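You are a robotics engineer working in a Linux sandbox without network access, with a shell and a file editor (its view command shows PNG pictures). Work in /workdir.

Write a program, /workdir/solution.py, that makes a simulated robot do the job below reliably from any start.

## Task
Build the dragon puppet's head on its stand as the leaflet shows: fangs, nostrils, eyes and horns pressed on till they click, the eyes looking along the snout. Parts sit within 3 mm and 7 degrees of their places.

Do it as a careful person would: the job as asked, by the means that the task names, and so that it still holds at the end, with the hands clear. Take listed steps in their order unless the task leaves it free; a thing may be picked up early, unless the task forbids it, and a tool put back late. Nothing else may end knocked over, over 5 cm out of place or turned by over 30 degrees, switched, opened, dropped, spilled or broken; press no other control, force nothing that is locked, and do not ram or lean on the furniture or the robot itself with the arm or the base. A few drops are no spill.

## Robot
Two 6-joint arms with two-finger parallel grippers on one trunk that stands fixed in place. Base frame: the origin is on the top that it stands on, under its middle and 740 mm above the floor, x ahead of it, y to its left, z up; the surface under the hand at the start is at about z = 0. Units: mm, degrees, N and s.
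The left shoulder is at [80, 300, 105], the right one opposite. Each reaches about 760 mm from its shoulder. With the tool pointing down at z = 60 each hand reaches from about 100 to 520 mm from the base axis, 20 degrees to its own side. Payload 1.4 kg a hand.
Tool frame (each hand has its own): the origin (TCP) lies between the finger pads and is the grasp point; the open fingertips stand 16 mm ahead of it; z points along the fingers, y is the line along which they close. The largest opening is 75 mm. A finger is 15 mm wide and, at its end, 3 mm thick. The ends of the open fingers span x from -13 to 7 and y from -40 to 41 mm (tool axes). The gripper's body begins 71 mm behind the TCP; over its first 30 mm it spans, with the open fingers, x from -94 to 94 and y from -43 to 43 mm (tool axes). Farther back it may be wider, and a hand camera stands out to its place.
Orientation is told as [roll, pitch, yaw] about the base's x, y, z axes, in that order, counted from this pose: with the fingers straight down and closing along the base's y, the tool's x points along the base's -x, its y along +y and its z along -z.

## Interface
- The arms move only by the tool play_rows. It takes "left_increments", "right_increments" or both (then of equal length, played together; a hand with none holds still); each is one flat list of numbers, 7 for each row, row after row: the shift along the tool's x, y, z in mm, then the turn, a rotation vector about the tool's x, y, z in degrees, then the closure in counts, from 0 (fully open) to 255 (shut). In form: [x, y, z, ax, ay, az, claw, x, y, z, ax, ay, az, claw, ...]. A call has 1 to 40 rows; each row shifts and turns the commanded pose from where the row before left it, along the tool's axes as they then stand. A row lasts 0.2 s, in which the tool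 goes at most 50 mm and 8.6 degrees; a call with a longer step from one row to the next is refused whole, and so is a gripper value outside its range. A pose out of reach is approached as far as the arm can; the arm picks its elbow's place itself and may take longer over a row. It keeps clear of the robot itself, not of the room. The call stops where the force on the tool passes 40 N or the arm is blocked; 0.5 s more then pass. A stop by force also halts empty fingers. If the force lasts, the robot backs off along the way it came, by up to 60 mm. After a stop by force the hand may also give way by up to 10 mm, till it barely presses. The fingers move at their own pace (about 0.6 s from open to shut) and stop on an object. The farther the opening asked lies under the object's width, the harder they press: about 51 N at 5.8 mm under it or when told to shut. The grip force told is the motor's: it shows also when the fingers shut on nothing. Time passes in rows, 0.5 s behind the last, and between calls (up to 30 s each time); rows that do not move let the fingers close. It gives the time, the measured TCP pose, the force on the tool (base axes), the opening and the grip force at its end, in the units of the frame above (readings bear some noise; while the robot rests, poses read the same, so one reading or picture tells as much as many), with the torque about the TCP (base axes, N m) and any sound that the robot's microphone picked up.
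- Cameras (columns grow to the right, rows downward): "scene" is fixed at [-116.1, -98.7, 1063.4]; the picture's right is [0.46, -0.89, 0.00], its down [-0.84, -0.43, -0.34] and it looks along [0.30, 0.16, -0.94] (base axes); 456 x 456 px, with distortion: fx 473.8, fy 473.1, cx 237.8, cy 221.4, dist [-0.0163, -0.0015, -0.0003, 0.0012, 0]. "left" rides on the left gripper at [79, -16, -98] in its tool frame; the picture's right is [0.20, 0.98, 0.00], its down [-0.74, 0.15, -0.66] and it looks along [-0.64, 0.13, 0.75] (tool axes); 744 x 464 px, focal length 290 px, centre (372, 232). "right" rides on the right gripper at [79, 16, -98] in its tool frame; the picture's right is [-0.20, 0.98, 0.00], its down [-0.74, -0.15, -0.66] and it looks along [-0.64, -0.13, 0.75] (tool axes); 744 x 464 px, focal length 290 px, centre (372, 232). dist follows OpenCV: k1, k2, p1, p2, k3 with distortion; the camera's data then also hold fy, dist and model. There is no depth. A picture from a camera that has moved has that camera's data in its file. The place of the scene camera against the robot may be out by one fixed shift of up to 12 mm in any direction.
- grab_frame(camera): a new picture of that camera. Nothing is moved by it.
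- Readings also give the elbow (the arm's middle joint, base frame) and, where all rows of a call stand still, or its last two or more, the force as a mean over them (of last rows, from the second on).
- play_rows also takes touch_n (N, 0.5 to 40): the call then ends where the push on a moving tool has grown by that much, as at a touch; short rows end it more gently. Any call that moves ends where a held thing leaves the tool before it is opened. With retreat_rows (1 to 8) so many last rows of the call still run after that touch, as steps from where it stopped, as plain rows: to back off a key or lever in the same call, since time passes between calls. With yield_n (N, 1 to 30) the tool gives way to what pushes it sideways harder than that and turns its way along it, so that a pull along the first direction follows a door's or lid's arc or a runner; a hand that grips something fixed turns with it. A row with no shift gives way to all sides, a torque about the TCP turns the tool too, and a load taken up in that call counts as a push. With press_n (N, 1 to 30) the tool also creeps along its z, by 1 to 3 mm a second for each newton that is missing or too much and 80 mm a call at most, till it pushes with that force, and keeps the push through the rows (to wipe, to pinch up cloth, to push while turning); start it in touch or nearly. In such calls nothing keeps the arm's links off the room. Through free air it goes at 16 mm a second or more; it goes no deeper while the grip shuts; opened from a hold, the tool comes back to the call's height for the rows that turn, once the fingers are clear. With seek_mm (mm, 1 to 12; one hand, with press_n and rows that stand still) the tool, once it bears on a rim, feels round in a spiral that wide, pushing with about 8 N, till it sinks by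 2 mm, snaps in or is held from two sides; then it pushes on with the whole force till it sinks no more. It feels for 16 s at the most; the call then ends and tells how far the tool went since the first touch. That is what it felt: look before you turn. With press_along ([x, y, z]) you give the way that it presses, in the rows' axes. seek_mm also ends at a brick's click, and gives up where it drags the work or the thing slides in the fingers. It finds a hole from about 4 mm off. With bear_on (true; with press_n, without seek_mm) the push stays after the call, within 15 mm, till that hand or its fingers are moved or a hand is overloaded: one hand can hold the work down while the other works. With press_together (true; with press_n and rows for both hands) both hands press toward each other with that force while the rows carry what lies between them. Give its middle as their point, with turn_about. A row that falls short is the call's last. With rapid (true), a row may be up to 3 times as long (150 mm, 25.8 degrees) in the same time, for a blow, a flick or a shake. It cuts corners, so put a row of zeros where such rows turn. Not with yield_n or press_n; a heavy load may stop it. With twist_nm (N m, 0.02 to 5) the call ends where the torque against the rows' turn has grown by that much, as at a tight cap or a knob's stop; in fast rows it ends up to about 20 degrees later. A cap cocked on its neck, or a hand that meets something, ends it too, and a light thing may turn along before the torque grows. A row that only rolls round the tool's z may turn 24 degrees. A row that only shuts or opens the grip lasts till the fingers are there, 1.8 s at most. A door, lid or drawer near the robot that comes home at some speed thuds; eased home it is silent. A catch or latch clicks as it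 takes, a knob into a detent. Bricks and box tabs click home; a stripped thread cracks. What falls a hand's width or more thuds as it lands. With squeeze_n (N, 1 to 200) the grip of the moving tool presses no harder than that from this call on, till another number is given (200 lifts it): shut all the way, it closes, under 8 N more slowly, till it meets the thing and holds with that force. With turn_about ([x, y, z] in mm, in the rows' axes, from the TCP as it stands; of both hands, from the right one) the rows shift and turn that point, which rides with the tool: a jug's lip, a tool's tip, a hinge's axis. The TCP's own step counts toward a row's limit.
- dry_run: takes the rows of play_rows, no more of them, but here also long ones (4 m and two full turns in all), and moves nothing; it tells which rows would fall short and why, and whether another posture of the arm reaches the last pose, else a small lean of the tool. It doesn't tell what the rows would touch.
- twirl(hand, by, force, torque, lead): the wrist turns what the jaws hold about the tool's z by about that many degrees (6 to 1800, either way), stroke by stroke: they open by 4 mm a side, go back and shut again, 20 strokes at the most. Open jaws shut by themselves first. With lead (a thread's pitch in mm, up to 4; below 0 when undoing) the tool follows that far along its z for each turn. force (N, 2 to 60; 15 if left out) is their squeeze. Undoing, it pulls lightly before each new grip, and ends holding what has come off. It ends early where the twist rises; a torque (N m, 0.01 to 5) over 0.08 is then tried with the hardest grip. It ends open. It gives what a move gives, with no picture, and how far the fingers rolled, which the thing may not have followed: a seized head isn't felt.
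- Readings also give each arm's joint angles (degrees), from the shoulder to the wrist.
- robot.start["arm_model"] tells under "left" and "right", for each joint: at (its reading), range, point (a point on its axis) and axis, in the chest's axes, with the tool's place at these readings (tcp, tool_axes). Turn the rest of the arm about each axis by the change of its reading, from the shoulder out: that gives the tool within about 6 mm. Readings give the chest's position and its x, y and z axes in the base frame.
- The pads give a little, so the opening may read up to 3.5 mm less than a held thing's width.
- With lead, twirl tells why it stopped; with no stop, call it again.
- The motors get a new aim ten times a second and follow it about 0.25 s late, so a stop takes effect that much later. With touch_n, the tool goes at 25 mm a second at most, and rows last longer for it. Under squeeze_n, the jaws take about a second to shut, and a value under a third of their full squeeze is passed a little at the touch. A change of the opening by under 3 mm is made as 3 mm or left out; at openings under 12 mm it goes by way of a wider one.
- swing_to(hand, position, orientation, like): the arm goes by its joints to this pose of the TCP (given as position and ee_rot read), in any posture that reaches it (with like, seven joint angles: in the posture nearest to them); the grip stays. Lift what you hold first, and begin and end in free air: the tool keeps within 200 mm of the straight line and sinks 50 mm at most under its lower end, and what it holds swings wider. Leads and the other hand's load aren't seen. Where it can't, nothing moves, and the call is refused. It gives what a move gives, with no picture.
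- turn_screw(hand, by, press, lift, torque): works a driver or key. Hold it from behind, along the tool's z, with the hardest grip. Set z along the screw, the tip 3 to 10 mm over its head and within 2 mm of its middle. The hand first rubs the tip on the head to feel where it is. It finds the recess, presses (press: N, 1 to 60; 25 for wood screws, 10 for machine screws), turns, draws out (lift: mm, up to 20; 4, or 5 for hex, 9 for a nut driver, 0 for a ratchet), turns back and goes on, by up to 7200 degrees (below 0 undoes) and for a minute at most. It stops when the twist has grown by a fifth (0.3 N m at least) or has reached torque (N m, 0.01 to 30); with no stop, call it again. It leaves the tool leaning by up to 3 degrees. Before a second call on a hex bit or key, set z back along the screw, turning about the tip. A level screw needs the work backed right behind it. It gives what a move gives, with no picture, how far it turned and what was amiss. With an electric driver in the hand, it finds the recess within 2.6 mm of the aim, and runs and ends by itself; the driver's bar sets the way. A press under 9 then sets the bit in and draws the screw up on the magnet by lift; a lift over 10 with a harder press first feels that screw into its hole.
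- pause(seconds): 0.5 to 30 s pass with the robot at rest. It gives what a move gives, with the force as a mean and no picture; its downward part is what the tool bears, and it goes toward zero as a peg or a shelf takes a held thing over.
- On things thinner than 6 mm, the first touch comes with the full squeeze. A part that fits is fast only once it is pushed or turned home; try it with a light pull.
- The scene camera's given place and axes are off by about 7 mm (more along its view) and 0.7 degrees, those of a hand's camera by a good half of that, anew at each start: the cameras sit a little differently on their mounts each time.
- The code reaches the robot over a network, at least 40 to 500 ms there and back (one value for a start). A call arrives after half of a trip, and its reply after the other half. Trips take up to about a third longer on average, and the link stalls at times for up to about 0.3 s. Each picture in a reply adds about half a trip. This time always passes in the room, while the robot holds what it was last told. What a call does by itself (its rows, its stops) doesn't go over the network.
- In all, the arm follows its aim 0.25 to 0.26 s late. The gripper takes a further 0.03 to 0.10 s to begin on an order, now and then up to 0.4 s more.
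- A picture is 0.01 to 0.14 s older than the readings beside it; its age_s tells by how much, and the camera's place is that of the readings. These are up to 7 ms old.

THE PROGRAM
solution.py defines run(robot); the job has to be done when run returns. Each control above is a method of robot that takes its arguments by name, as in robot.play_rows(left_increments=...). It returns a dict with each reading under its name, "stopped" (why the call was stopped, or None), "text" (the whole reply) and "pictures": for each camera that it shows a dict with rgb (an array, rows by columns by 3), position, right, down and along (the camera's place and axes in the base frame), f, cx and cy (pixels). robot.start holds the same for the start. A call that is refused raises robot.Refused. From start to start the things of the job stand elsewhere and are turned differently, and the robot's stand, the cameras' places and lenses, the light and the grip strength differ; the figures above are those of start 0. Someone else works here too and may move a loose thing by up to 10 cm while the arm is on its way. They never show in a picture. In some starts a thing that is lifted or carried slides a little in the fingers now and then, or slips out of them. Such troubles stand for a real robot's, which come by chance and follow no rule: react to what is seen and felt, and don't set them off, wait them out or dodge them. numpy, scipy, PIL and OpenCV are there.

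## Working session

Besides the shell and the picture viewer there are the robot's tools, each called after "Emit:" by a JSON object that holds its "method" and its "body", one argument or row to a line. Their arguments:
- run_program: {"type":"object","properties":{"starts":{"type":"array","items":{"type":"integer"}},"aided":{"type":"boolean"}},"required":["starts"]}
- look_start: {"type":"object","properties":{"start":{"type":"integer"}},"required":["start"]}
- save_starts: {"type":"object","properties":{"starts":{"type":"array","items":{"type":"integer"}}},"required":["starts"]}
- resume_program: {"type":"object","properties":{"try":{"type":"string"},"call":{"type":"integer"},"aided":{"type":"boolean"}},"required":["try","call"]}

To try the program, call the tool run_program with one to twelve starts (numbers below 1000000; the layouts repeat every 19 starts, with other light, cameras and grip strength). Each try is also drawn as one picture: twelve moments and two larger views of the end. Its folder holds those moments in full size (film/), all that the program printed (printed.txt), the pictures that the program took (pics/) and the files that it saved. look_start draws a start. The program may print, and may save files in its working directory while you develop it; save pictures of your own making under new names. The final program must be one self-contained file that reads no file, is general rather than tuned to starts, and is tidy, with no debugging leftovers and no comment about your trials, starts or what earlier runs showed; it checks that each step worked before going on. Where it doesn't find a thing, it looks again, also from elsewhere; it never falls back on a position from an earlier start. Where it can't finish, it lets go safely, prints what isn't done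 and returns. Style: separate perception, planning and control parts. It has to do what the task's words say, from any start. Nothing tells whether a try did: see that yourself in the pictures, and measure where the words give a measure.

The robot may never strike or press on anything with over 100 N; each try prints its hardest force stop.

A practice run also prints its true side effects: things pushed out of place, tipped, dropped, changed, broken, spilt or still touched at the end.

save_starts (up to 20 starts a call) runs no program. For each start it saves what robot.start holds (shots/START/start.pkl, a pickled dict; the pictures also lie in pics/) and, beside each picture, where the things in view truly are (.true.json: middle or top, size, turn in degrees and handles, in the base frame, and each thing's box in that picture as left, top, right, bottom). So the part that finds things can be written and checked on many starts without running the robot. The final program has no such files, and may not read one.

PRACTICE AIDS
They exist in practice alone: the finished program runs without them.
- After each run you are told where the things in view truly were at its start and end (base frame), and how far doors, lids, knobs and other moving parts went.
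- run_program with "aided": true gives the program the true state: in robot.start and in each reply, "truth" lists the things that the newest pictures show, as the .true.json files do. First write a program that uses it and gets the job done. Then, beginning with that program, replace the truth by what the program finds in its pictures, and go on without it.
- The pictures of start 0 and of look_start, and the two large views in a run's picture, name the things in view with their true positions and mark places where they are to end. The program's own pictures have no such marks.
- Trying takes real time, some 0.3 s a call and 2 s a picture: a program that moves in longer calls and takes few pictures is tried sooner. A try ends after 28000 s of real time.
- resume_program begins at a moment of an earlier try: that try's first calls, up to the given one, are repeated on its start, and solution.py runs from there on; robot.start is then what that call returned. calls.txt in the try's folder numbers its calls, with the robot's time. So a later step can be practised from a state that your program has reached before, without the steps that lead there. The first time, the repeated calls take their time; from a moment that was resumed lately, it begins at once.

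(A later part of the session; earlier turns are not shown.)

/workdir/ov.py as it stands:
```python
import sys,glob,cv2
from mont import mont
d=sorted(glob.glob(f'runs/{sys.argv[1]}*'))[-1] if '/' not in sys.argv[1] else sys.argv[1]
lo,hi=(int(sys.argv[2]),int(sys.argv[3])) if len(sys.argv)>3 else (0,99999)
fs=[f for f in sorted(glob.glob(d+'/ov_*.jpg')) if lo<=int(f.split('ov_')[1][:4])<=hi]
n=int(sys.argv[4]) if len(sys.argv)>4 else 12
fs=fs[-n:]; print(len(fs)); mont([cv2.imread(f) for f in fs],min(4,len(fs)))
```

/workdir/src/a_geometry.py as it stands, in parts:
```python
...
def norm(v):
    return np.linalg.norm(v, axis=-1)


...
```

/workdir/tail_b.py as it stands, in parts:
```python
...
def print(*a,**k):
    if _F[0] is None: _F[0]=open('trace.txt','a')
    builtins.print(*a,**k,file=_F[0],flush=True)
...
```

Emit:
{"method": "run_program", "body": {
  "starts": [1,2,3,5,7,8,9,10,13,15,16,17],
  "aided": true
}}

```text
start 1: the program ran to its end; ended at 3185 s after 1423 calls; force stops 1, the hardest at 40 N; side effects: none; picture: runs/025_start1/film.png
truly, at the start (base frame, mm): lower jaw middle [345.0, 272.0, 28.0], turned -90.0 degrees; red tongue middle [205.0, 277.0, 14.0], turned 124.0 degrees; dragon skull middle [478.0, 359.0, 38.0], turned -61.0 degrees; yellow locking pin middle [177.0, -183.0, 11.0], turned 95.0 degrees; orange snout crest middle [410.0, -245.0, 31.0], turned -90.0 degrees; red neck frill middle [465.0, -295.0, 48.0], turned -90.0 degrees; purple ear middle [410.0, -320.0, 36.0], turned -90.0 degrees; purple ear middle [410.0, -370.0, 36.0], turned -90.0 degrees; white fang middle [281.0, -52.0, 15.0], turned 24.0 degrees; white fang middle [255.0, -61.0, 15.0], turned -7.0 degrees; white fang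 middle [234.0, 195.0, 15.0], turned 72.0 degrees; white fang middle [192.0, -68.0, 8.0], turned -120.0 degrees; lime nostril middle [338.0, -341.0, 15.0], turned -139.0 degrees; round eye middle [208.0, -396.0, 22.0], turned -155.0 degrees; yellow horn middle [333.0, -464.0, 6.0], turned 127.0 degrees; lime nostril middle [133.0, -231.0, 6.0], turned -41.0 degrees
truly, at the end (base frame, mm): lower jaw middle [370.0, -14.0, 83.0], turned -90.0 degrees; red tongue middle [370.0, 61.0, 87.0], turned -90.0 degrees; dragon skull middle [370.0, -10.0, 117.0], turned -90.0 degrees; yellow locking pin middle [349.0, -109.0, 92.0], turned -95.0 degrees; orange snout crest middle [370.0, 52.0, 133.0], turned -90.0 degrees; red neck frill middle [370.0, -121.0, 168.0], turned 180.0 degrees; purple ear middle [352.0, -84.0, 156.0], turned 90.0 degrees; purple ear middle [388.0, -84.0, 156.0], turned 89.0 degrees; lime nostril middle [383.0, 96.0, 130.0], turned -158.0 degrees; round eye middle [385.0, -10.0, 155.0], turned -90.0 degrees; yellow horn middle [387.0, -49.0, 168.0], turned -123.0 degrees; lime nostril middle [358.0, 96.0, 130.0], turned 102.0 degrees; round eye middle [355.0, -10.0, 155.0], turned -90.0 degrees; yellow horn middle [353.0, -49.0, 168.0], turned 156.0 degrees
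ja46 to66 fa78 fa109 fa74 fa100 sk94 pi75 cr55 no115 no69 ey54 ey61 ea53 ea48 ho146 ho76 fr37 66min

start 2: the program ran to its end; ended at 4094 s after 1509 calls; force stops 1, the hardest at 42 N; side effects: none; picture: runs/025_start2/film.png
truly, at the start (base frame, mm): lower jaw middle [345.0, 472.0, 28.0], turned -90.0 degrees; red tongue middle [216.0, 524.0, 14.0], turned 165.0 degrees; dragon skull middle [440.0, 479.0, 44.0], turned -90.0 degrees; yellow locking pin middle [298.0, 55.0, 15.0], turned 4.0 degrees; orange snout crest middle [410.0, -45.0, 31.0], turned -90.0 degrees; red neck frill middle [465.0, -95.0, 48.0], turned -90.0 degrees; purple ear middle [410.0, -120.0, 36.0], turned -90.0 degrees; purple ear middle [410.0, -170.0, 36.0], turned -90.0 degrees; white fang middle [188.0, 443.0, 6.0], turned 30.0 degrees; white fang middle [275.0, 457.0, 15.0], turned 83.0 degrees; white fang middle [215.0, 96.0, 15.0], turned -24.0 degrees; lime nostril middle [298.0, -140.0, 15.0], turned -81.0 degrees; round eye middle [211.0, -283.0, 12.0], turned 159.0 degrees; yellow horn middle [155.0, -26.0, 6.0], turned -178.0 degrees; lime nostril middle [345.0, -37.0, 15.0], turned 94.0 degrees; round eye middle [102.0, -82.0, 13.0], turned 31.0 degrees
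truly, at the end (base frame, mm): lower jaw middle [370.0, 189.0, 83.0], turned -90.0 degrees; red tongue middle [216.0, 525.0, 14.0], turned 165.0 degrees; dragon skull middle [373.0, 193.0, 117.0], turned -92.0 degrees; yellow locking pin middle [359.0, 95.0, 92.0], turned -90.0 degrees; orange snout crest middle [375.0, 255.0, 133.0], turned -92.0 degrees; red neck frill middle [465.0, -94.0, 48.0], turned -90.0 degrees; purple ear middle [388.0, 119.0, 156.0], turned -92.0 degrees; purple ear middle [352.0, 119.0, 156.0], turned -92.0 degrees; white fang middle [355.0, 286.0, 91.0], turned -18.0 degrees; white fang middle [354.0, 246.0, 91.0], turned 179.0 degrees; lime nostril middle [364.0, 300.0, 130.0], turned 110.0 degrees; round eye middle [388.0, 193.0, 155.0], turned -95.0 degrees; yellow horn middle [388.0, 154.0, 168.0], turned -86.0 degrees; lime nostril middle [389.0, 299.0, 130.0], turned 140.0 degrees; round eye middle [358.0, 194.0, 155.0], turned -92.0 degrees; yellow horn middle [354.0, 155.0, 168.0], turned 125.0 degrees
ja50 TONGUE!42 fa79 fa108 fa112 fa179 sk43 pi53 cr166 no55 no48 ey152 ey64 ea45 ea45 ho106 ho112 TimeoutError('dev limit') 76min

start 3: the program ran to its end; ended at 3516 s after 1499 calls; force stops 0; side effects: none; picture: runs/025_start3/film.png
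truly, at the start (base frame, mm): lower jaw middle [345.0, 372.0, 28.0], turned -90.0 degrees; red tongue middle [234.0, 414.0, 14.0], turned -147.0 degrees; dragon skull middle [440.0, 379.0, 44.0], turned -90.0 degrees; yellow locking pin middle [247.0, -95.0, 15.0], turned 152.0 degrees; orange snout crest middle [410.0, -145.0, 31.0], turned -90.0 degrees; red neck frill middle [465.0, -195.0, 48.0], turned -90.0 degrees; purple ear middle [410.0, -220.0, 36.0], turned -90.0 degrees; purple ear middle [410.0, -270.0, 36.0], turned -90.0 degrees; white fang middle [288.0, 294.0, 15.0], turned 67.0 degrees; white fang middle [219.0, 345.0, 15.0], turned -20.0 degrees; white fang middle [261.0, 12.0, 15.0], turned -44.0 degrees; white fang middle [202.0, 53.0, 15.0], turned 87.0 degrees; lime nostril middle [265.0, -172.0, 15.0], turned 176.0 degrees; round eye middle [133.0, -191.0, 13.0], turned 69.0 degrees; yellow horn middle [344.0, -186.0, 15.0], turned 74.0 degrees; lime nostril middle [138.0, -246.0, 6.0], turned 8.0 degrees
truly, at the end (base frame, mm): lower jaw middle [371.0, 87.0, 83.0], turned -90.0 degrees; red tongue middle [372.0, 163.0, 87.0], turned -91.0 degrees; dragon skull middle [372.0, 90.0, 117.0], turned -91.0 degrees; yellow locking pin middle [359.0, -8.0, 92.0], turned 60.0 degrees; orange snout crest middle [373.0, 152.0, 133.0], turned -91.0 degrees; red neck frill middle [370.0, -20.0, 168.0], turned 179.0 degrees; purple ear middle [389.0, 17.0, 156.0], turned -91.0 degrees; purple ear middle [353.0, 17.0, 156.0], turned -91.0 degrees; white fang middle [286.0, 190.0, 15.0], turned 86.0 degrees; white fang middle [355.0, 143.0, 91.0], turned -172.0 degrees; lime nostril middle [361.0, 197.0, 130.0], turned -136.0 degrees; round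 eye middle [357.0, 91.0, 155.0], turned -91.0 degrees; yellow horn middle [388.0, 51.0, 168.0], turned -87.0 degrees; lime nostril middle [386.0, 196.0, 130.0], turned 67.0 degrees; round eye middle [387.0, 90.0, 155.0], turned -94.0 degrees; yellow horn middle [355.0, 52.0, 168.0], turned 162.0 degrees
ja39 to59 fa153 fa76 fa72 FANG!264 sk111 pi82 cr44 no70 no60 ey65 ey58 ea35 ea42 ho88 ho75 fr38 67min

start 5: the program ran to its end; ended at 3771 s after 1678 calls; force stops 0; side effects: none; picture: runs/025_start5/film.png
truly, at the start (base frame, mm): lower jaw middle [345.0, 372.0, 28.0], turned -90.0 degrees; red tongue middle [255.0, 425.0, 14.0], turned -90.0 degrees; dragon skull middle [515.0, 319.0, 34.0], turned 91.0 degrees; yellow locking pin middle [290.0, 19.0, 15.0], turned -157.0 degrees; orange snout crest middle [410.0, -145.0, 31.0], turned -90.0 degrees; red neck frill middle [465.0, -195.0, 48.0], turned -90.0 degrees; purple ear middle [410.0, -220.0, 36.0], turned -90.0 degrees; purple ear middle [410.0, -270.0, 36.0], turned -90.0 degrees; white fang middle [209.0, 333.0, 15.0], turned -39.0 degrees; white fang middle [183.0, -36.0, 6.0], turned -90.0 degrees; white fang middle [290.0, 404.0, 15.0], turned -67.0 degrees; white fang middle [250.0, 32.0, 15.0], turned 57.0 degrees; lime nostril middle [261.0, -279.0, 15.0], turned 7.0 degrees; round eye middle [380.0, -262.0, 22.0], turned -23.0 degrees; yellow horn middle [141.0, -178.0, 6.0], turned 172.0 degrees; lime nostril middle [241.0, -240.0, 15.0], turned 94.0 degrees
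truly, at the end (base frame, mm): lower jaw middle [371.0, 86.0, 83.0], turned -90.0 degrees; dragon skull middle [372.0, 90.0, 117.0], turned -90.0 degrees; yellow locking pin middle [314.0, -11.0, 15.0], turned -126.0 degrees; orange snout crest middle [372.0, 152.0, 133.0], turned -90.0 degrees; red neck frill middle [371.0, -20.0, 168.0], turned 180.0 degrees; purple ear middle [389.0, 17.0, 156.0], turned -90.0 degrees; purple ear middle [354.0, 16.0, 156.0], turned -91.0 degrees; lime nostril middle [360.0, 196.0, 130.0], turned 114.0 degrees; round eye middle [387.0, 90.0, 155.0], turned -88.0 degrees; yellow horn middle [389.0, 51.0, 168.0], turned -122.0 degrees; lime nostril middle [402.0, 296.0, 17.0], turned -143.0 degrees; round eye middle [357.0, 90.0, 155.0], turned -89.0 degrees; yellow horn middle [355.0, 51.0, 168.0], turned -147.0 degrees
ja50 to58 fa84 fa82 fa233 FANG!97 sk89 PIN!249 cr65 no76 no71 ey75 ey67 ea40 ea58 ho116 ho63 fr34 73min

start 7: the program ran to its end; ended at 4915 s after 1963 calls; force stops 2, the hardest at 42 N; side effects: drg crest is still touched; picture: runs/025_start7/film.png
truly, at the start (base frame, mm): lower jaw middle [345.0, 372.0, 28.0], turned -90.0 degrees; red tongue middle [255.0, 425.0, 14.0], turned -90.0 degrees; dragon skull middle [440.0, 379.0, 44.0], turned -90.0 degrees; yellow locking pin middle [292.0, -15.0, 15.0], turned -166.0 degrees; orange snout crest middle [410.0, -145.0, 31.0], turned -90.0 degrees; red neck frill middle [465.0, -195.0, 48.0], turned -90.0 degrees; purple ear middle [410.0, -220.0, 36.0], turned -90.0 degrees; purple ear middle [410.0, -270.0, 36.0], turned -90.0 degrees; white fang middle [287.0, 322.0, 15.0], turned 30.0 degrees; white fang middle [250.0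, 215.0, 18.0], turned -90.0 degrees; white fang middle [212.0, 329.0, 15.0], turned 28.0 degrees; lime nostril middle [375.0, -326.0, 15.0], turned 51.0 degrees; round eye middle [89.0, -164.0, 13.0], turned -78.0 degrees; yellow horn middle [219.0, -319.0, 16.0], turned -168.0 degrees; lime nostril middle [222.0, -249.0, 15.0], turned -53.0 degrees; round eye middle [319.0, -116.0, 22.0], turned -144.0 degrees
truly, at the end (base frame, mm): lower jaw middle [360.0, 103.0, 51.0], turned -75.0 degrees; red tongue middle [241.0, 335.0, 14.0], turned -84.0 degrees; dragon skull middle [325.0, 97.0, 42.0], turned -75.0 degrees; yellow locking pin middle [304.0, -64.0, 15.0], turned -66.0 degrees; orange snout crest middle [413.0, -144.0, 54.0], turned -90.0 degrees; red neck frill middle [468.0, -193.0, 48.0], turned -90.0 degrees; purple ear middle [413.0, -219.0, 36.0], turned -90.0 degrees; purple ear middle [414.0, -269.0, 36.0], turned -90.0 degrees; white fang middle [321.0, 274.0, 15.0], turned -61.0 degrees; white fang middle [187.0, 6.0, 6.0], turned -77.0 degrees; white fang middle [241.0, 208.0, 14.0], turned -9.0 degrees; white fang middle [134.0, 333.0, 6.0], turned -17.0 degrees; lime nostril middle [379.0, -325.0, 15.0], turned 51.0 degrees; round eye middle [89.0, -164.0, 13.0], turned -78.0 degrees; yellow horn middle [223.0, -317.0, 15.0], turned 131.0 degrees; lime nostril middle [226.0, -248.0, 15.0], turned -53.0 degrees
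ja43 TONGUE!314 FANG!259 FANG!313 FANG!290 FANG!293 sk36 PIN!333 TimeoutError('dev limit') 76min

start 8: the program ran to its end; ended at 6 s after 1 calls; force stops 1, the hardest at 40 N; side effects: none; picture: runs/025_start8/film.png
truly, at the start (base frame, mm): lower jaw middle [345.0, 222.0, 28.0], turned -90.0 degrees; red tongue middle [204.0, 246.0, 14.0], turned -31.0 degrees; dragon skull middle [440.0, 229.0, 44.0], turned -90.0 degrees; yellow locking pin middle [227.0, -219.0, 15.0], turned -162.0 degrees; orange snout crest middle [410.0, -295.0, 31.0], turned -90.0 degrees; red neck frill middle [465.0, -345.0, 48.0], turned -90.0 degrees; purple ear middle [410.0, -370.0, 36.0], turned -90.0 degrees; purple ear middle [410.0, -420.0, 36.0], turned -90.0 degrees; white fang middle [215.0, 146.0, 15.0], turned -88.0 degrees; white fang middle [283.0, 241.0, 15.0], turned 86.0 degrees; white fang middle [245.0, 188.0, 15.0], turned 66.0 degrees; white fang middle [250.0, 20.0, 18.0], turned -90.0 degrees; lime nostril middle [361.0, -476.0, 15.0], turned -133.0 degrees; round eye middle [310.0, -503.0, 13.0], turned 86.0 degrees; yellow horn middle [213.0, -444.0, 16.0], turned 33.0 degrees; lime nostril middle [368.0, -313.0, 15.0], turned -169.0 degrees
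truly, at the end (base frame, mm): lower jaw middle [345.0, 222.0, 28.0], turned -90.0 degrees; red tongue middle [204.0, 246.0, 14.0], turned -31.0 degrees; dragon skull middle [440.0, 229.0, 44.0], turned -90.0 degrees; yellow locking pin middle [227.0, -219.0, 15.0], turned -162.0 degrees; orange snout crest middle [410.0, -295.0, 31.0], turned -90.0 degrees; red neck frill middle [465.0, -345.0, 48.0], turned -90.0 degrees; purple ear middle [410.0, -370.0, 36.0], turned -90.0 degrees; purple ear middle [410.0, -420.0, 36.0], turned -90.0 degrees; white fang middle [215.0, 146.0, 15.0], turned -88.0 degrees; white fang middle [283.0, 241.0, 15.0], turned 86.0 degrees; white fang middle [245.0, 188.0, 15.0], turned 66.0 degrees; white fang middle [250.0, 20.0, 18.0], turned -90.0 degrees; lime nostril middle [361.0, -476.0, 15.0], turned -133.0 degrees; round eye middle [310.0, -503.0, 13.0], turned 86.0 degrees; yellow horn middle [213.0, -444.0, 16.0], turned 33.0 degrees; lime nostril middle [368.0, -313.0, 15.0], turned -169.0 degrees
Trouble('the left arm was stopped: stopped in row 21 (left hand): the force on t 0min

start 9: the program ran to its end; ended at 4003 s after 2010 calls; force stops 3, the hardest at 51 N; side effects: drg eye1 is still touched; picture: runs/025_start9/film.png
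truly, at the start (base frame, mm): lower jaw middle [345.0, 372.0, 28.0], turned -90.0 degrees; red tongue middle [207.0, 401.0, 14.0], turned 114.0 degrees; dragon skull middle [440.0, 379.0, 44.0], turned -90.0 degrees; yellow locking pin middle [271.0, 35.0, 15.0], turned -117.0 degrees; orange snout crest middle [410.0, -145.0, 31.0], turned -90.0 degrees; red neck frill middle [465.0, -195.0, 48.0], turned -90.0 degrees; purple ear middle [410.0, -220.0, 36.0], turned -90.0 degrees; purple ear middle [410.0, -270.0, 36.0], turned -90.0 degrees; white fang middle [260.0, 321.0, 15.0], turned -43.0 degrees; white fang middle [161.0, 37.0, 6.0], turned 138.0 degrees; white fang middle [207.0, 292.0, 15.0], turned -58.0 degrees; lime nostril middle [187.0, -89.0, 6.0], turned 81.0 degrees; round eye middle [350.0, -142.0, 22.0], turned 43.0 degrees; yellow horn middle [303.0, -140.0, 15.0], turned -17.0 degrees; lime nostril middle [352.0, -255.0, 15.0], turned 10.0 degrees; round eye middle [138.0, -195.0, 11.0], turned -80.0 degrees
truly, at the end (base frame, mm): lower jaw middle [336.0, 87.0, 57.0], turned -68.0 degrees; red tongue middle [303.0, 156.0, 48.0], turned -68.0 degrees; dragon skull middle [306.0, 44.0, 41.0], turned -70.0 degrees; yellow locking pin middle [355.0, -10.0, 41.0], turned -52.0 degrees; orange snout crest middle [332.0, 189.0, 22.0], turned 102.0 degrees; red neck frill middle [466.0, -195.0, 48.0], turned -90.0 degrees; purple ear middle [411.0, -220.0, 36.0], turned -90.0 degrees; purple ear middle [411.0, -270.0, 36.0], turned -90.0 degrees; white fang middle [311.0, 139.0, 68.0], turned 96.0 degrees; white fang middle [296.0, 176.0, 63.0], turned -67.0 degrees; lime nostril middle [376.0, 300.0, 15.0], turned 18.0 degrees; round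 eye middle [374.0, 85.0, 34.0], turned -76.0 degrees; yellow horn middle [286.0, -60.0, 17.0], turned 130.0 degrees; lime nostril middle [361.0, 240.0, 15.0], turned 91.0 degrees; round eye middle [137.0, -195.0, 33.0], turned -81.0 degrees; blue felt board middle [351.0, 95.0, 15.0], turned -90.0 degrees
ja56 to35 fa74 fa95 fa97 fa116 sk71 PIN!334 CREST!276 NOSTRIL!258 NOSTRIL!229 EYE!289 TimeoutError('dev limit') 75min

start 10: the program ran to its end; ended at 3423 s after 1433 calls; force stops 0; side effects: none; picture: runs/025_start10/film.png
truly, at the start (base frame, mm): lower jaw middle [312.0, 320.0, 28.0], turned -78.0 degrees; red tongue middle [220.0, 329.0, 14.0], turned 92.0 degrees; dragon skull middle [440.0, 279.0, 44.0], turned -90.0 degrees; yellow locking pin middle [274.0, -140.0, 15.0], turned -78.0 degrees; orange snout crest middle [410.0, -245.0, 31.0], turned -90.0 degrees; red neck frill middle [465.0, -295.0, 48.0], turned -90.0 degrees; purple ear middle [410.0, -320.0, 36.0], turned -90.0 degrees; purple ear middle [410.0, -370.0, 36.0], turned -90.0 degrees; white fang middle [392.0, 365.0, 15.0], turned -39.0 degrees; white fang middle [185.0, 273.0, 6.0], turned -151.0 degrees; white fang middle [221.0, -86.0, 15.0], turned 105.0 degrees; lime nostril middle [318.0, -315.0, 15.0], turned 76.0 degrees; round eye middle [366.0, -418.0, 22.0], turned -7.0 degrees; yellow horn middle [281.0, -464.0, 6.0], turned -143.0 degrees; lime nostril middle [274.0, -303.0, 15.0], turned -141.0 degrees; yellow horn middle [251.0, -262.0, 16.0], turned -78.0 degrees
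truly, at the end (base frame, mm): lower jaw middle [370.0, -13.0, 83.0], turned -90.0 degrees; dragon skull middle [369.0, -9.0, 117.0], turned -90.0 degrees; yellow locking pin middle [359.0, -108.0, 92.0], turned -90.0 degrees; orange snout crest middle [369.0, 53.0, 133.0], turned -90.0 degrees; red neck frill middle [371.0, -119.0, 168.0], turned -180.0 degrees; purple ear middle [352.0, -83.0, 156.0], turned 90.0 degrees; purple ear middle [388.0, -83.0, 156.0], turned 90.0 degrees; lime nostril middle [356.0, 97.0, 130.0], turned 26.0 degrees; round eye middle [384.0, -9.0, 155.0], turned -89.0 degrees; yellow horn middle [353.0, -48.0, 168.0], turned -18.0 degrees; lime nostril middle [381.0, 97.0, 130.0], turned 169.0 degrees; round eye middle [354.0, -9.0, 155.0], turned -89.0 degrees; yellow horn middle [387.0, -48.0, 168.0], turned -97.0 degrees
ja44 to44 fa129 fa125 fa82 fa171 sk42 pi96 cr61 no76 no79 ey51 ey92 ea47 ea43 ho74 ho62 fr49 66min

start 13: the program ran to its end; ended at 3556 s after 1620 calls; force stops 3, the hardest at 43 N; side effects: none; picture: runs/025_start13/film.png
truly, at the start (base frame, mm): lower jaw middle [345.0, 372.0, 28.0], turned -90.0 degrees; dragon skull middle [440.0, 379.0, 44.0], turned -90.0 degrees; yellow locking pin middle [214.0, -56.0, 15.0], turned -169.0 degrees; orange snout crest middle [410.0, -145.0, 31.0], turned -90.0 degrees; red neck frill middle [465.0, -195.0, 48.0], turned -90.0 degrees; purple ear middle [410.0, -220.0, 36.0], turned -90.0 degrees; purple ear middle [410.0, -270.0, 36.0], turned -90.0 degrees; white fang middle [286.0, -54.0, 15.0], turned 72.0 degrees; white fang middle [282.0, 317.0, 15.0], turned -160.0 degrees; white fang middle [208.0, 298.0, 15.0], turned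 -49.0 degrees; lime nostril middle [118.0, -177.0, 6.0], turned 26.0 degrees; round eye middle [357.0, -181.0, 22.0], turned 169.0 degrees; yellow horn middle [327.0, -307.0, 16.0], turned -74.0 degrees; lime nostril middle [233.0, -275.0, 15.0], turned -3.0 degrees; round eye middle [164.0, -199.0, 13.0], turned 106.0 degrees; yellow horn middle [213.0, -329.0, 16.0], turned -22.0 degrees
truly, at the end (base frame, mm): lower jaw middle [480.0, 77.0, 28.0], turned -87.0 degrees; dragon skull middle [370.0, 92.0, 89.0], turned -89.0 degrees; yellow locking pin middle [214.0, -56.0, 15.0], turned -169.0 degrees; orange snout crest middle [410.0, -145.0, 31.0], turned -90.0 degrees; red neck frill middle [465.0, -195.0, 48.0], turned -90.0 degrees; purple ear middle [410.0, -220.0, 36.0], turned -90.0 degrees; purple ear middle [410.0, -270.0, 36.0], turned -90.0 degrees; white fang middle [335.0, 122.0, 29.0], turned 163.0 degrees; white fang middle [349.0, 136.0, 29.0], turned 92.0 degrees; white fang middle [259.0, 297.0, 15.0], turned -59.0 degrees; lime nostril middle [118.0, -177.0, 6.0], turned 26.0 degrees; round eye middle [357.0, -181.0, 22.0], turned 169.0 degrees; yellow horn middle [329.0, -307.0, 15.0], turned -13.0 degrees; lime nostril middle [233.0, -275.0, 15.0], turned -3.0 degrees; round eye middle [164.0, -199.0, 13.0], turned 106.0 degrees; yellow horn middle [214.0, -328.0, 15.0], turned 39.0 degrees
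ja46 TONGUE!252 FANG!240 FANG!269 FANG!243 FANG!243 SKULL!270 57min

start 15: the program ran to its end; ended at 6 s after 1 calls; force stops 1, the hardest at 45 N; side effects: none; picture: runs/025_start15/film.png
truly, at the start (base frame, mm): lower jaw middle [368.0, 229.0, 28.0], turned -81.0 degrees; red tongue middle [255.0, 225.0, 14.0], turned -90.0 degrees; dragon skull middle [475.0, 182.0, 43.0], turned 83.0 degrees; yellow locking pin middle [269.0, -289.0, 15.0], turned 156.0 degrees; orange snout crest middle [410.0, -345.0, 31.0], turned -90.0 degrees; red neck frill middle [465.0, -395.0, 48.0], turned -90.0 degrees; purple ear middle [410.0, -420.0, 36.0], turned -90.0 degrees; purple ear middle [410.0, -470.0, 36.0], turned -90.0 degrees; white fang middle [224.0, 93.0, 15.0], turned 30.0 degrees; white fang middle [289.0, 152.0, 15.0], turned -29.0 degrees; white fang middle [193.0, -197.0, 6.0], turned -70.0 degrees; white fang middle [218.0, -160.0, 15.0], turned 80.0 degrees; lime nostril middle [202.0, -485.0, 15.0], turned -162.0 degrees; round eye middle [206.0, -286.0, 22.0], turned -54.0 degrees; yellow horn middle [386.0, -506.0, 15.0], turned -23.0 degrees; round eye middle [188.0, -380.0, 13.0], turned -180.0 degrees
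truly, at the end (base frame, mm): lower jaw middle [368.0, 229.0, 28.0], turned -81.0 degrees; red tongue middle [255.0, 225.0, 14.0], turned -90.0 degrees; dragon skull middle [475.0, 182.0, 43.0], turned 83.0 degrees; yellow locking pin middle [269.0, -289.0, 15.0], turned 156.0 degrees; orange snout crest middle [410.0, -345.0, 31.0], turned -90.0 degrees; red neck frill middle [465.0, -395.0, 48.0], turned -90.0 degrees; purple ear middle [410.0, -420.0, 36.0], turned -90.0 degrees; purple ear middle [410.0, -470.0, 36.0], turned -90.0 degrees; white fang middle [224.0, 93.0, 15.0], turned 30.0 degrees; white fang middle [289.0, 152.0, 15.0], turned -29.0 degrees; white fang middle [193.0, -197.0, 6.0], turned -70.0 degrees; white fang middle [218.0, -160.0, 15.0], turned 80.0 degrees; lime nostril middle [202.0, -485.0, 15.0], turned -162.0 degrees; round eye middle [206.0, -286.0, 22.0], turned -54.0 degrees; yellow horn middle [386.0, -506.0, 15.0], turned -23.0 degrees; round eye middle [188.0, -380.0, 13.0], turned -180.0 degrees
Trouble('the left arm was stopped: stopped in row 22 (left hand): the force on t 0min

start 16: the program ran to its end; ended at 469 s after 165 calls; force stops 2, the hardest at 47 N; side effects: none; picture: runs/025_start16/film.png
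truly, at the start (base frame, mm): lower jaw middle [345.0, 472.0, 28.0], turned -90.0 degrees; red tongue middle [255.0, 525.0, 14.0], turned -90.0 degrees; dragon skull middle [440.0, 479.0, 44.0], turned -90.0 degrees; yellow locking pin middle [233.0, 19.0, 15.0], turned 158.0 degrees; orange snout crest middle [410.0, -45.0, 31.0], turned -90.0 degrees; red neck frill middle [465.0, -95.0, 48.0], turned -90.0 degrees; purple ear middle [410.0, -120.0, 36.0], turned -90.0 degrees; purple ear middle [410.0, -170.0, 36.0], turned -90.0 degrees; white fang middle [211.0, 520.0, 15.0], turned -16.0 degrees; white fang middle [188.0, 75.0, 6.0], turned 27.0 degrees; lime nostril middle [185.0, -79.0, 6.0], turned -38.0 degrees; round eye middle [206.0, -190.0, 22.0], turned -11.0 degrees; yellow horn middle [374.0, -270.0, 6.0], turned 134.0 degrees; lime nostril middle [385.0, -36.0, 15.0], turned -174.0 degrees; round eye middle [129.0, -28.0, 13.0], turned -126.0 degrees; yellow horn middle [318.0, -30.0, 15.0], turned -25.0 degrees
truly, at the end (base frame, mm): lower jaw middle [344.0, 510.0, 34.0], turned -131.0 degrees; red tongue middle [290.0, 530.0, 14.0], turned -103.0 degrees; dragon skull middle [449.0, 478.0, 44.0], turned -95.0 degrees; yellow locking pin middle [233.0, 19.0, 15.0], turned 158.0 degrees; orange snout crest middle [410.0, -45.0, 31.0], turned -90.0 degrees; red neck frill middle [465.0, -95.0, 48.0], turned -90.0 degrees; purple ear middle [410.0, -120.0, 36.0], turned -90.0 degrees; purple ear middle [410.0, -170.0, 36.0], turned -90.0 degrees; white fang middle [209.0, 408.0, 15.0], turned 21.0 degrees; white fang middle [225.0, 515.0, 15.0], turned -22.0 degrees; white fang middle [188.0, 75.0, 6.0], turned 27.0 degrees; lime nostril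 middle [185.0, -79.0, 6.0], turned -38.0 degrees; round eye middle [206.0, -190.0, 22.0], turned -12.0 degrees; yellow horn middle [374.0, -270.0, 6.0], turned 134.0 degrees; lime nostril middle [385.0, -36.0, 15.0], turned -174.0 degrees; round eye middle [129.0, -28.0, 13.0], turned -126.0 degrees
JAW!89 17min

start 17: the program ran to its end; ended at 3612 s after 1567 calls; force stops 5, the hardest at 44 N; side effects: drg frill is still touched; picture: runs/025_start17/film.png
truly, at the start (base frame, mm): lower jaw middle [345.0, 372.0, 28.0], turned -90.0 degrees; red tongue middle [255.0, 425.0, 14.0], turned -90.0 degrees; dragon skull middle [453.0, 465.0, 44.0], turned -81.0 degrees; yellow locking pin middle [286.0, -63.0, 15.0], turned -90.0 degrees; orange snout crest middle [410.0, -145.0, 31.0], turned -90.0 degrees; red neck frill middle [465.0, -195.0, 48.0], turned -90.0 degrees; purple ear middle [410.0, -220.0, 36.0], turned -90.0 degrees; purple ear middle [410.0, -270.0, 36.0], turned -90.0 degrees; white fang middle [232.0, 341.0, 15.0], turned -75.0 degrees; white fang middle [206.0, 398.0, 15.0], turned -67.0 degrees; white fang middle [209.0, 33.0, 15.0], turned -54.0 degrees; lime nostril middle [254.0, -294.0, 15.0], turned -163.0 degrees; round eye middle [357.0, -349.0, 13.0], turned 17.0 degrees; yellow horn middle [182.0, -226.0, 10.0], turned -94.0 degrees; lime nostril middle [190.0, -97.0, 8.0], turned 36.0 degrees; round eye middle [343.0, -179.0, 22.0], turned -93.0 degrees
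truly, at the end (base frame, mm): lower jaw middle [372.0, 83.0, 83.0], turned -90.0 degrees; red tongue middle [317.0, 449.0, 14.0], turned 115.0 degrees; dragon skull middle [373.0, 87.0, 117.0], turned -90.0 degrees; yellow locking pin middle [361.0, -12.0, 92.0], turned -91.0 degrees; orange snout crest middle [374.0, 148.0, 133.0], turned -90.0 degrees; red neck frill middle [373.0, -23.0, 189.0], turned 180.0 degrees; purple ear middle [391.0, 13.0, 156.0], turned -90.0 degrees; purple ear middle [355.0, 13.0, 156.0], turned -90.0 degrees; lime nostril middle [387.0, 193.0, 130.0], turned 172.0 degrees; round eye middle [358.0, 87.0, 155.0], turned -90.0 degrees; yellow horn middle [356.0, 48.0, 168.0], turned -146.0 degrees; lime nostril middle [362.0, 193.0, 130.0], turned -101.0 degrees; round eye middle [388.0, 87.0, 155.0], turned -92.0 degrees; yellow horn middle [390.0, 48.0, 168.0], turned 166.0 degrees; blue felt board middle [351.0, 94.0, 15.0], turned -90.0 degrees; head stand middle [372.0, 91.0, 42.0], turned -90.0 degrees
ja37 TONGUE!160 fa46 fa85 fa118 fa92 sk54 pi66 cr44 no88 no201 ey49 ey72 ea146 ea40 ho74 ho92 TimeoutError('dev limit') 76min
```

```bash
cd /workdir
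cat runs/025_start8/trace.txt | tail -5 | cut -c1-700; echo; tail -4 runs/025_start15/trace.txt | cut -c1-700; echo; cat runs/025_start16/trace.txt | cut -c1-200 | head -50
```

```text
right_gripper_force: 0.1
right_joint angles: [0.3, 26.4, 0.0, 72.5, 82.8, 89.8, 0.4]
right_elbow: [197.1, -299.0, 341.9]
left joints allow a turn about t
cpu 1 calls 1

right_joint angles: [-62.4, 21.3, 0.0, 80.5, 77.8, 90.6, -62.0]
right_elbow: [114.0, -402.0, 351.0]
left joints allow a tur
cpu 1 calls 1

[48] SWEPT 22
  missing {}
REVIEW jaw65/1.0
[55] jaw left seat 0.3 lean 3 3 w 52.0 66.0 at [361. 462.   9.] to [384. 177.  65.]
[99]   aligned [-0.1 -0.6 11.7] [-0.2  0.2 -0.2] F [ 0.  0. -2.] 
[101]   wiggled [-1.5 -4.8  9.9] [-1.6  0.6  0. ] F [-1.  1.  1.] 
[102]   lowered [-1.5 -4.6  9.8] [-1.5  0.6  0. ] F [2. 1. 3.] 
jaw: the jaw does not go in
[103] jaw left seat 0.3 lean 5 4 w 52.0 66.0 at [390. 173.  74.] to [386. 175.  64.]
[104] EVENT None stopped in row 14 (right hand): the force on the tool passed its limit at 47 N (the readings are from after the stop) (hand on the other arm); the commanded pose is now the measured o
jaw: the right arm was stopped: stopped in row 14 (right hand): the force on the tool passed its limit at 47 N (the readings are from after the stop) (hand on the other arm); the commanded pose is now
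[104] jaw left ground 2.3 lean 4 4 w 52.0 66.0 at [390. 172.  83.] to [361. 484.   9.]
[110] EVENT None stopped in row 16 (left hand): the force on the tool passed its limit at 40 N (the readings are from after the stop); the commanded pose is now the measured one
jaw: the left arm was stopped: stopped in row 16 (left hand): the force on the tool passed its limit at 40 N (the readings are from after the stop); the commanded pose is now the measured one
[110] jaw left ground 2.3 lean 24 10 w 52.0 66.0 at [418. 412.  55.] to [315. 349.   9.]
jaw: play_rows was refused: row 1 steps farther than a row can; nothing moved
[113] jaw left ground 2.3 lean 44 18 w 52.0 66.0 at [285. 485.  97.] to [360. 424.   9.]
jaw: play_rows was refused: row 1 steps farther than a row can; nothing moved
[116] jaw left ground 2.3 lean 16 6 w 52.0 66.0 at [248. 543.  30.] to [331. 469.   9.]
jaw: play_rows was refused: row 1 steps farther than a row can; nothing moved
[118] jaw left ground 2.3 lean 26 4 w 52.0 66.0 at [201. 582.  36.] to [360. 319.   9.]
jaw: play_rows was refused: row 1 steps farther than a row can; nothing moved
[121] jaw left ground 2.4 lean 47 8 w 52.0 66.0 at [335. 508. 104.] to [376. 469.   9.]
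jaw: play_rows was refused: row 1 steps farther than a row can; nothing moved
[123] jaw left ground 2.3 lean 32 0 w 52.0 66.0 at [229. 607.  69.] to [345. 334.   9.]
jaw: play_rows was refused: row 1 steps farther than a row can; nothing moved
[126] jaw left ground 2.3 lean 47 10 w 52.0 66.0 at [231. 511.  73.] to [316. 499.   9.]
jaw: play_rows was refused: row 1 steps farther than a row can; nothing moved
[128] jaw left ground 2.3 lean 46 11 w 52.0 66.0 at [198. 634.  70.] to [327.  19.   9.]
jaw: play_rows was refused: row 1 steps farther than a row can; nothing moved
[131] jaw left ground 2.3 lean 60 1 w 52.0 66.0 at [466. 218. 115.] to [315. 334.   9.]
jaw: play_rows was refused: row 1 steps farther than a row can; nothing moved
[134] jaw left ground 2.4 lean 48 12 w 52.0 66.0 at [274. 527. 123.] to [360. 424.   9.]
jaw: play_rows was refused: row 1 steps farther than a row can; nothing moved
[137] GAVE UP the jaw is not in place
cpu 91 calls 153
```

View /workdir/runs/025_start8/film.png

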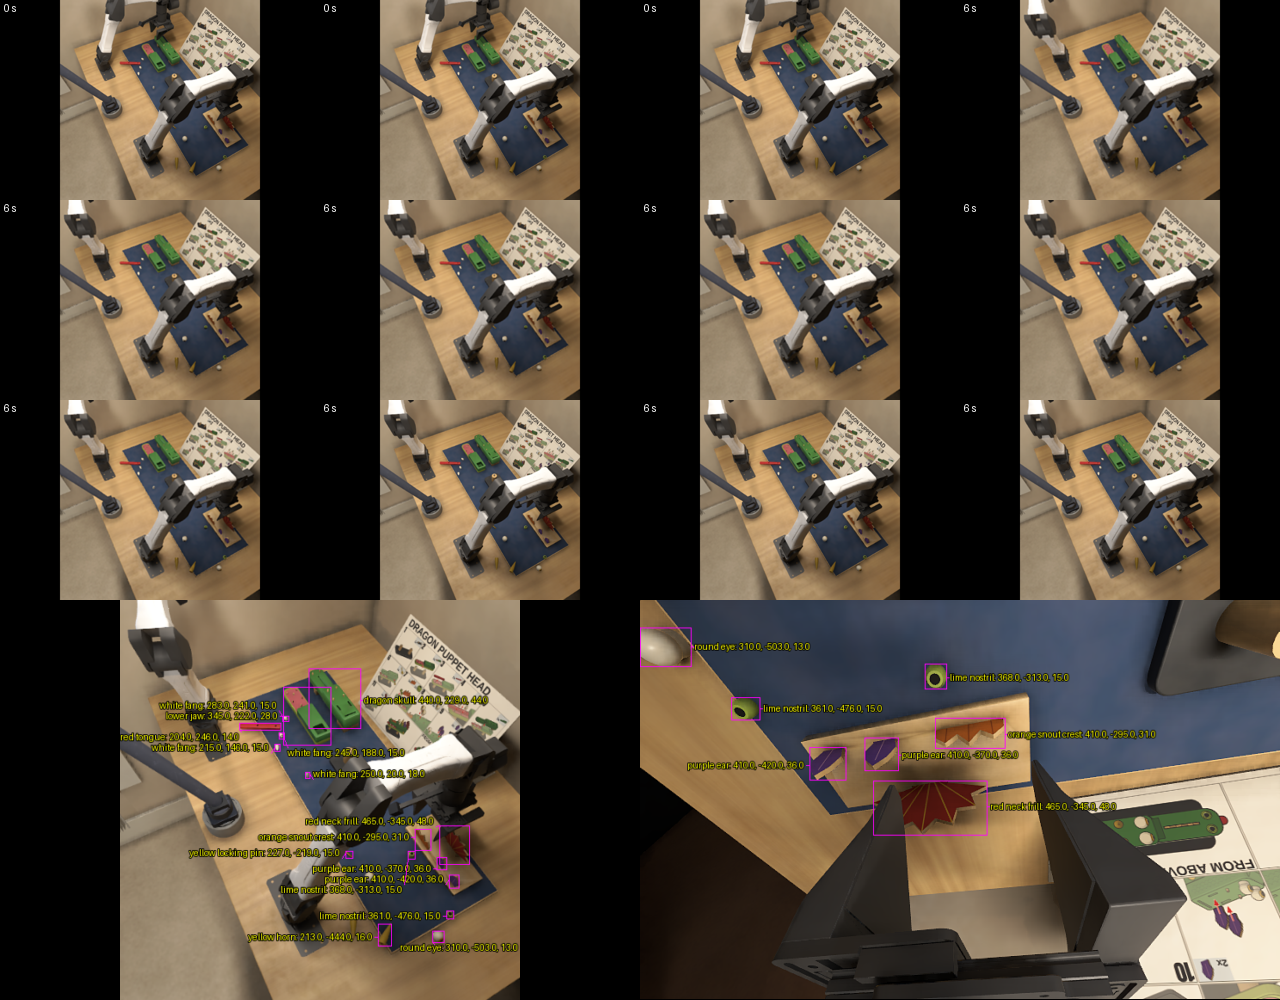

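```bash
cd /workdir && cat > lg.py <<'EOF'
"lg.py RUN lo hi [kind] : calls of a logged try; with a kind, that kind's truth as it changes"
import sys,glob,pickle,numpy as np
np.set_printoptions(suppress=True,linewidth=190,precision=1)
def load(run):
    d=sorted(glob.glob(f'runs/{run}'))[-1]; log=pickle.load(open(d+'/log.pkl','rb'))
    end=max(int(f.split('ck_')[1].split('_')[0]) for f in glob.glob(d+'/ck_*')); return log,end-len(log)
if __name__=='__main__':
    log,first=load(sys.argv[1]); lo,hi=int(sys.argv[2]),int(sys.argv[3]); kinds=sys.argv[4:]; last={}
    for i,(name,k,r) in enumerate(log,first+1):
        if not lo<=i<=hi: continue
        if kinds:
            T=r.get('truth') or []; T=T['things'] if isinstance(T,dict) else T
            for kind in kinds:
                s=' '.join(f"{np.array(t['centre'])}y{t.get('yaw',t.get('turn'))}t{t.get('tilt')}" for t in T if kind in t['name'])
                if s and s!=last.get(kind): print(i,kind,s); last[kind]=s
        elif name=='grab_frame': print(i,'pic',k['camera'][0])
        else:
            key=[a for a in k if 'incr' in a][0]; s=key.split('_')[0]; rows=np.array(k[key]).reshape(-1,7)
            print(i,s[0],len(rows),f"{np.linalg.norm(rows[:,:3],axis=1).sum():.0f}mm",np.array(r[s+'_position']),'o',r[s+'_opening'],'F',np.array(r[s+'_contact_force']).round(),r.get('heard') or '',(r['stopped'] or '')[:60],'REACH' if 'out of reach' in r['text'] else '')
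EOF
python3 lg.py 025_start16 86 118; python3 - <<'EOF'
from lg import *
log,f=load('025_start16'); print(log[98][2]['truth'][:2] if isinstance(log[98][2]['truth'],list) else log[98][2]['truth'].keys()); print(log[103][2]['text'][:420]); print(log[109][2]['text'][:420])
EOF
python3 ov.py 025_start16 55 102 12
```

```text
86 l 4 4mm [371.4 163.2 101.9] o 51.8 F [-1.  0. -1.]   
87 l 7 7mm [371.5 163.5 102. ] o 51.8 F [-0.  1. -3.]   
88 l 6 5mm [371.7 163.8 104.7] o 51.8 F [ 0.  1. -2.]   
89 l 5 4mm [371.8 163.7 104.8] o 51.8 F [-1.  0. -3.]   
90 l 5 5mm [373.  162.1 108.2] o 51.8 F [ 0. -1. -2.]   
91 pic l
92 pic r
93 l 4 4mm [372.1 162.5 108.8] o 51.8 F [-1.  0. -2.]   
94 l 5 4mm [373.2 163.2 108.2] o 51.8 F [-1. -1. -1.]   
95 l 5 4mm [372.7 163.5 108.2] o 51.8 F [-2. -0. -2.]   
96 l 5 4mm [372.1 165.  108.3] o 51.8 F [ 2. -1. -2.]   
97 l 4 2mm [373.1 166.3 108. ] o 51.8 F [ 0.  0. -2.]   
98 pic l
99 pic r
100 l 8 13mm [376.1 164.7 106.3] o 51.8 F [2. 0. 4.]   
101 l 33 96mm [376.4 163.8 106.5] o 51.8 F [-1.  1.  1.]   
102 l 7 10mm [376.1 163.8 106.4] o 51.8 F [2. 1. 3.]   
103 l 7 20mm [376.1 162.8 115.2] o 51.8 F [-1.  0. -3.]   
104 r 38 1125mm [412.  24. 245.] o 75.1 F [-1.  2. -1.]  stopped in row 14 (right hand): the force on the tool passed 
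105 r 40 912mm [ 209.6 -386.2  493.4] o 75.1 F [-0. -1.  1.]   REACH
106 r 26 240mm [ 159.8 -572.7  377.3] o 75.1 F [-1.  0.  1.]   
107 l 28 433mm [408.3 417.9  91.8] o 51.8 F [-19.   4.  27.]   
108 pic l
109 l 35 98mm [402.3 422.9  85.3] o 51.8 F [-8. -6. 34.]   
110 l 30 86mm [403.5 413.8  97.5] o 51.8 F [-1. -1.  6.]  stopped in row 16 (left hand): the force on the tool passed  
111 l 40 528mm [161.4 522.4 354.7] o 51.8 F [-2.  1. -3.]   REACH
112 l 23 260mm [271.2 506.2 135.8] o 51.8 F [ 0.  0. -2.]   
113 pic l
114 l 40 382mm [278.1 537.6 116.9] o 51.8 F [ 4.  1. -0.]   
115 l 12 88mm [243.2 537.5  51.9] o 51.8 F [-1.  0.  4.]   
116 pic l
117 l 23 374mm [202.1 577.2  55.7] o 51.8 F [ 0. -1.  5.]   
118 pic l
[{'name': 'lower jaw', 'centre': [371.0, 187.0, 95.0], 'size': [240.0, 52.0, 38.0], 'yaw': -90.0, 'tilt': 1, 'foot_top_z': [75.0, 115.0]}, {'name': 'red tongue', 'centre': [255.0, 525.0, 14.0], 'size': [124.0, 16.0, 10.0], 'yaw': -90.0, 'tilt': 0, 'foot_top_z': [9.0, 19.0]}]
t: 268.2
left_position: [433.7, 92.2, 151.8]
left_ee_rot: [-16.5, 17.2, 90.9]
left_contact_force: [-0.4, 2.0, -2.3]
left_moment: [-0.29, -0.04, -0.03]
left_opening: 51.8
left_gripper_force: 53.9
left_joint angles: [20.1, 10.1, 0.0, 94.8, 53.2, 80.6, 115.3]
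left_elbow: [122.0, 277.0, 364.9]
right_position: [412.0, 24.0, 245.0]
right_ee_rot: [34.5, -49.4, 3.1]
right_contact_force: [-0.6, 1.9, -1.0]
right_moment: [-0.21
t: 298.2
left_position: [403.5, 413.8, 97.5]
left_ee_rot: [-2.9, 32.9, 127.0]
left_contact_force: [-1.2, -0.7, 5.6]
left_moment: [0.17, -0.02, 0.07]
left_opening: 51.8
left_gripper_force: 54.1
left_joint angles: [-38.9, 15.5, 0.0, 105.0, 57.4, 57.1, 89.6]
left_elbow: [130.1, 356.8, 359.0]
right_position: [160.4, -572.6, 377.4]
right_ee_rot: [0.8, -55.0, -70.5]
right_contact_force: [0.6, -0.5, -0.2]
right_moment: [-0.
12
```

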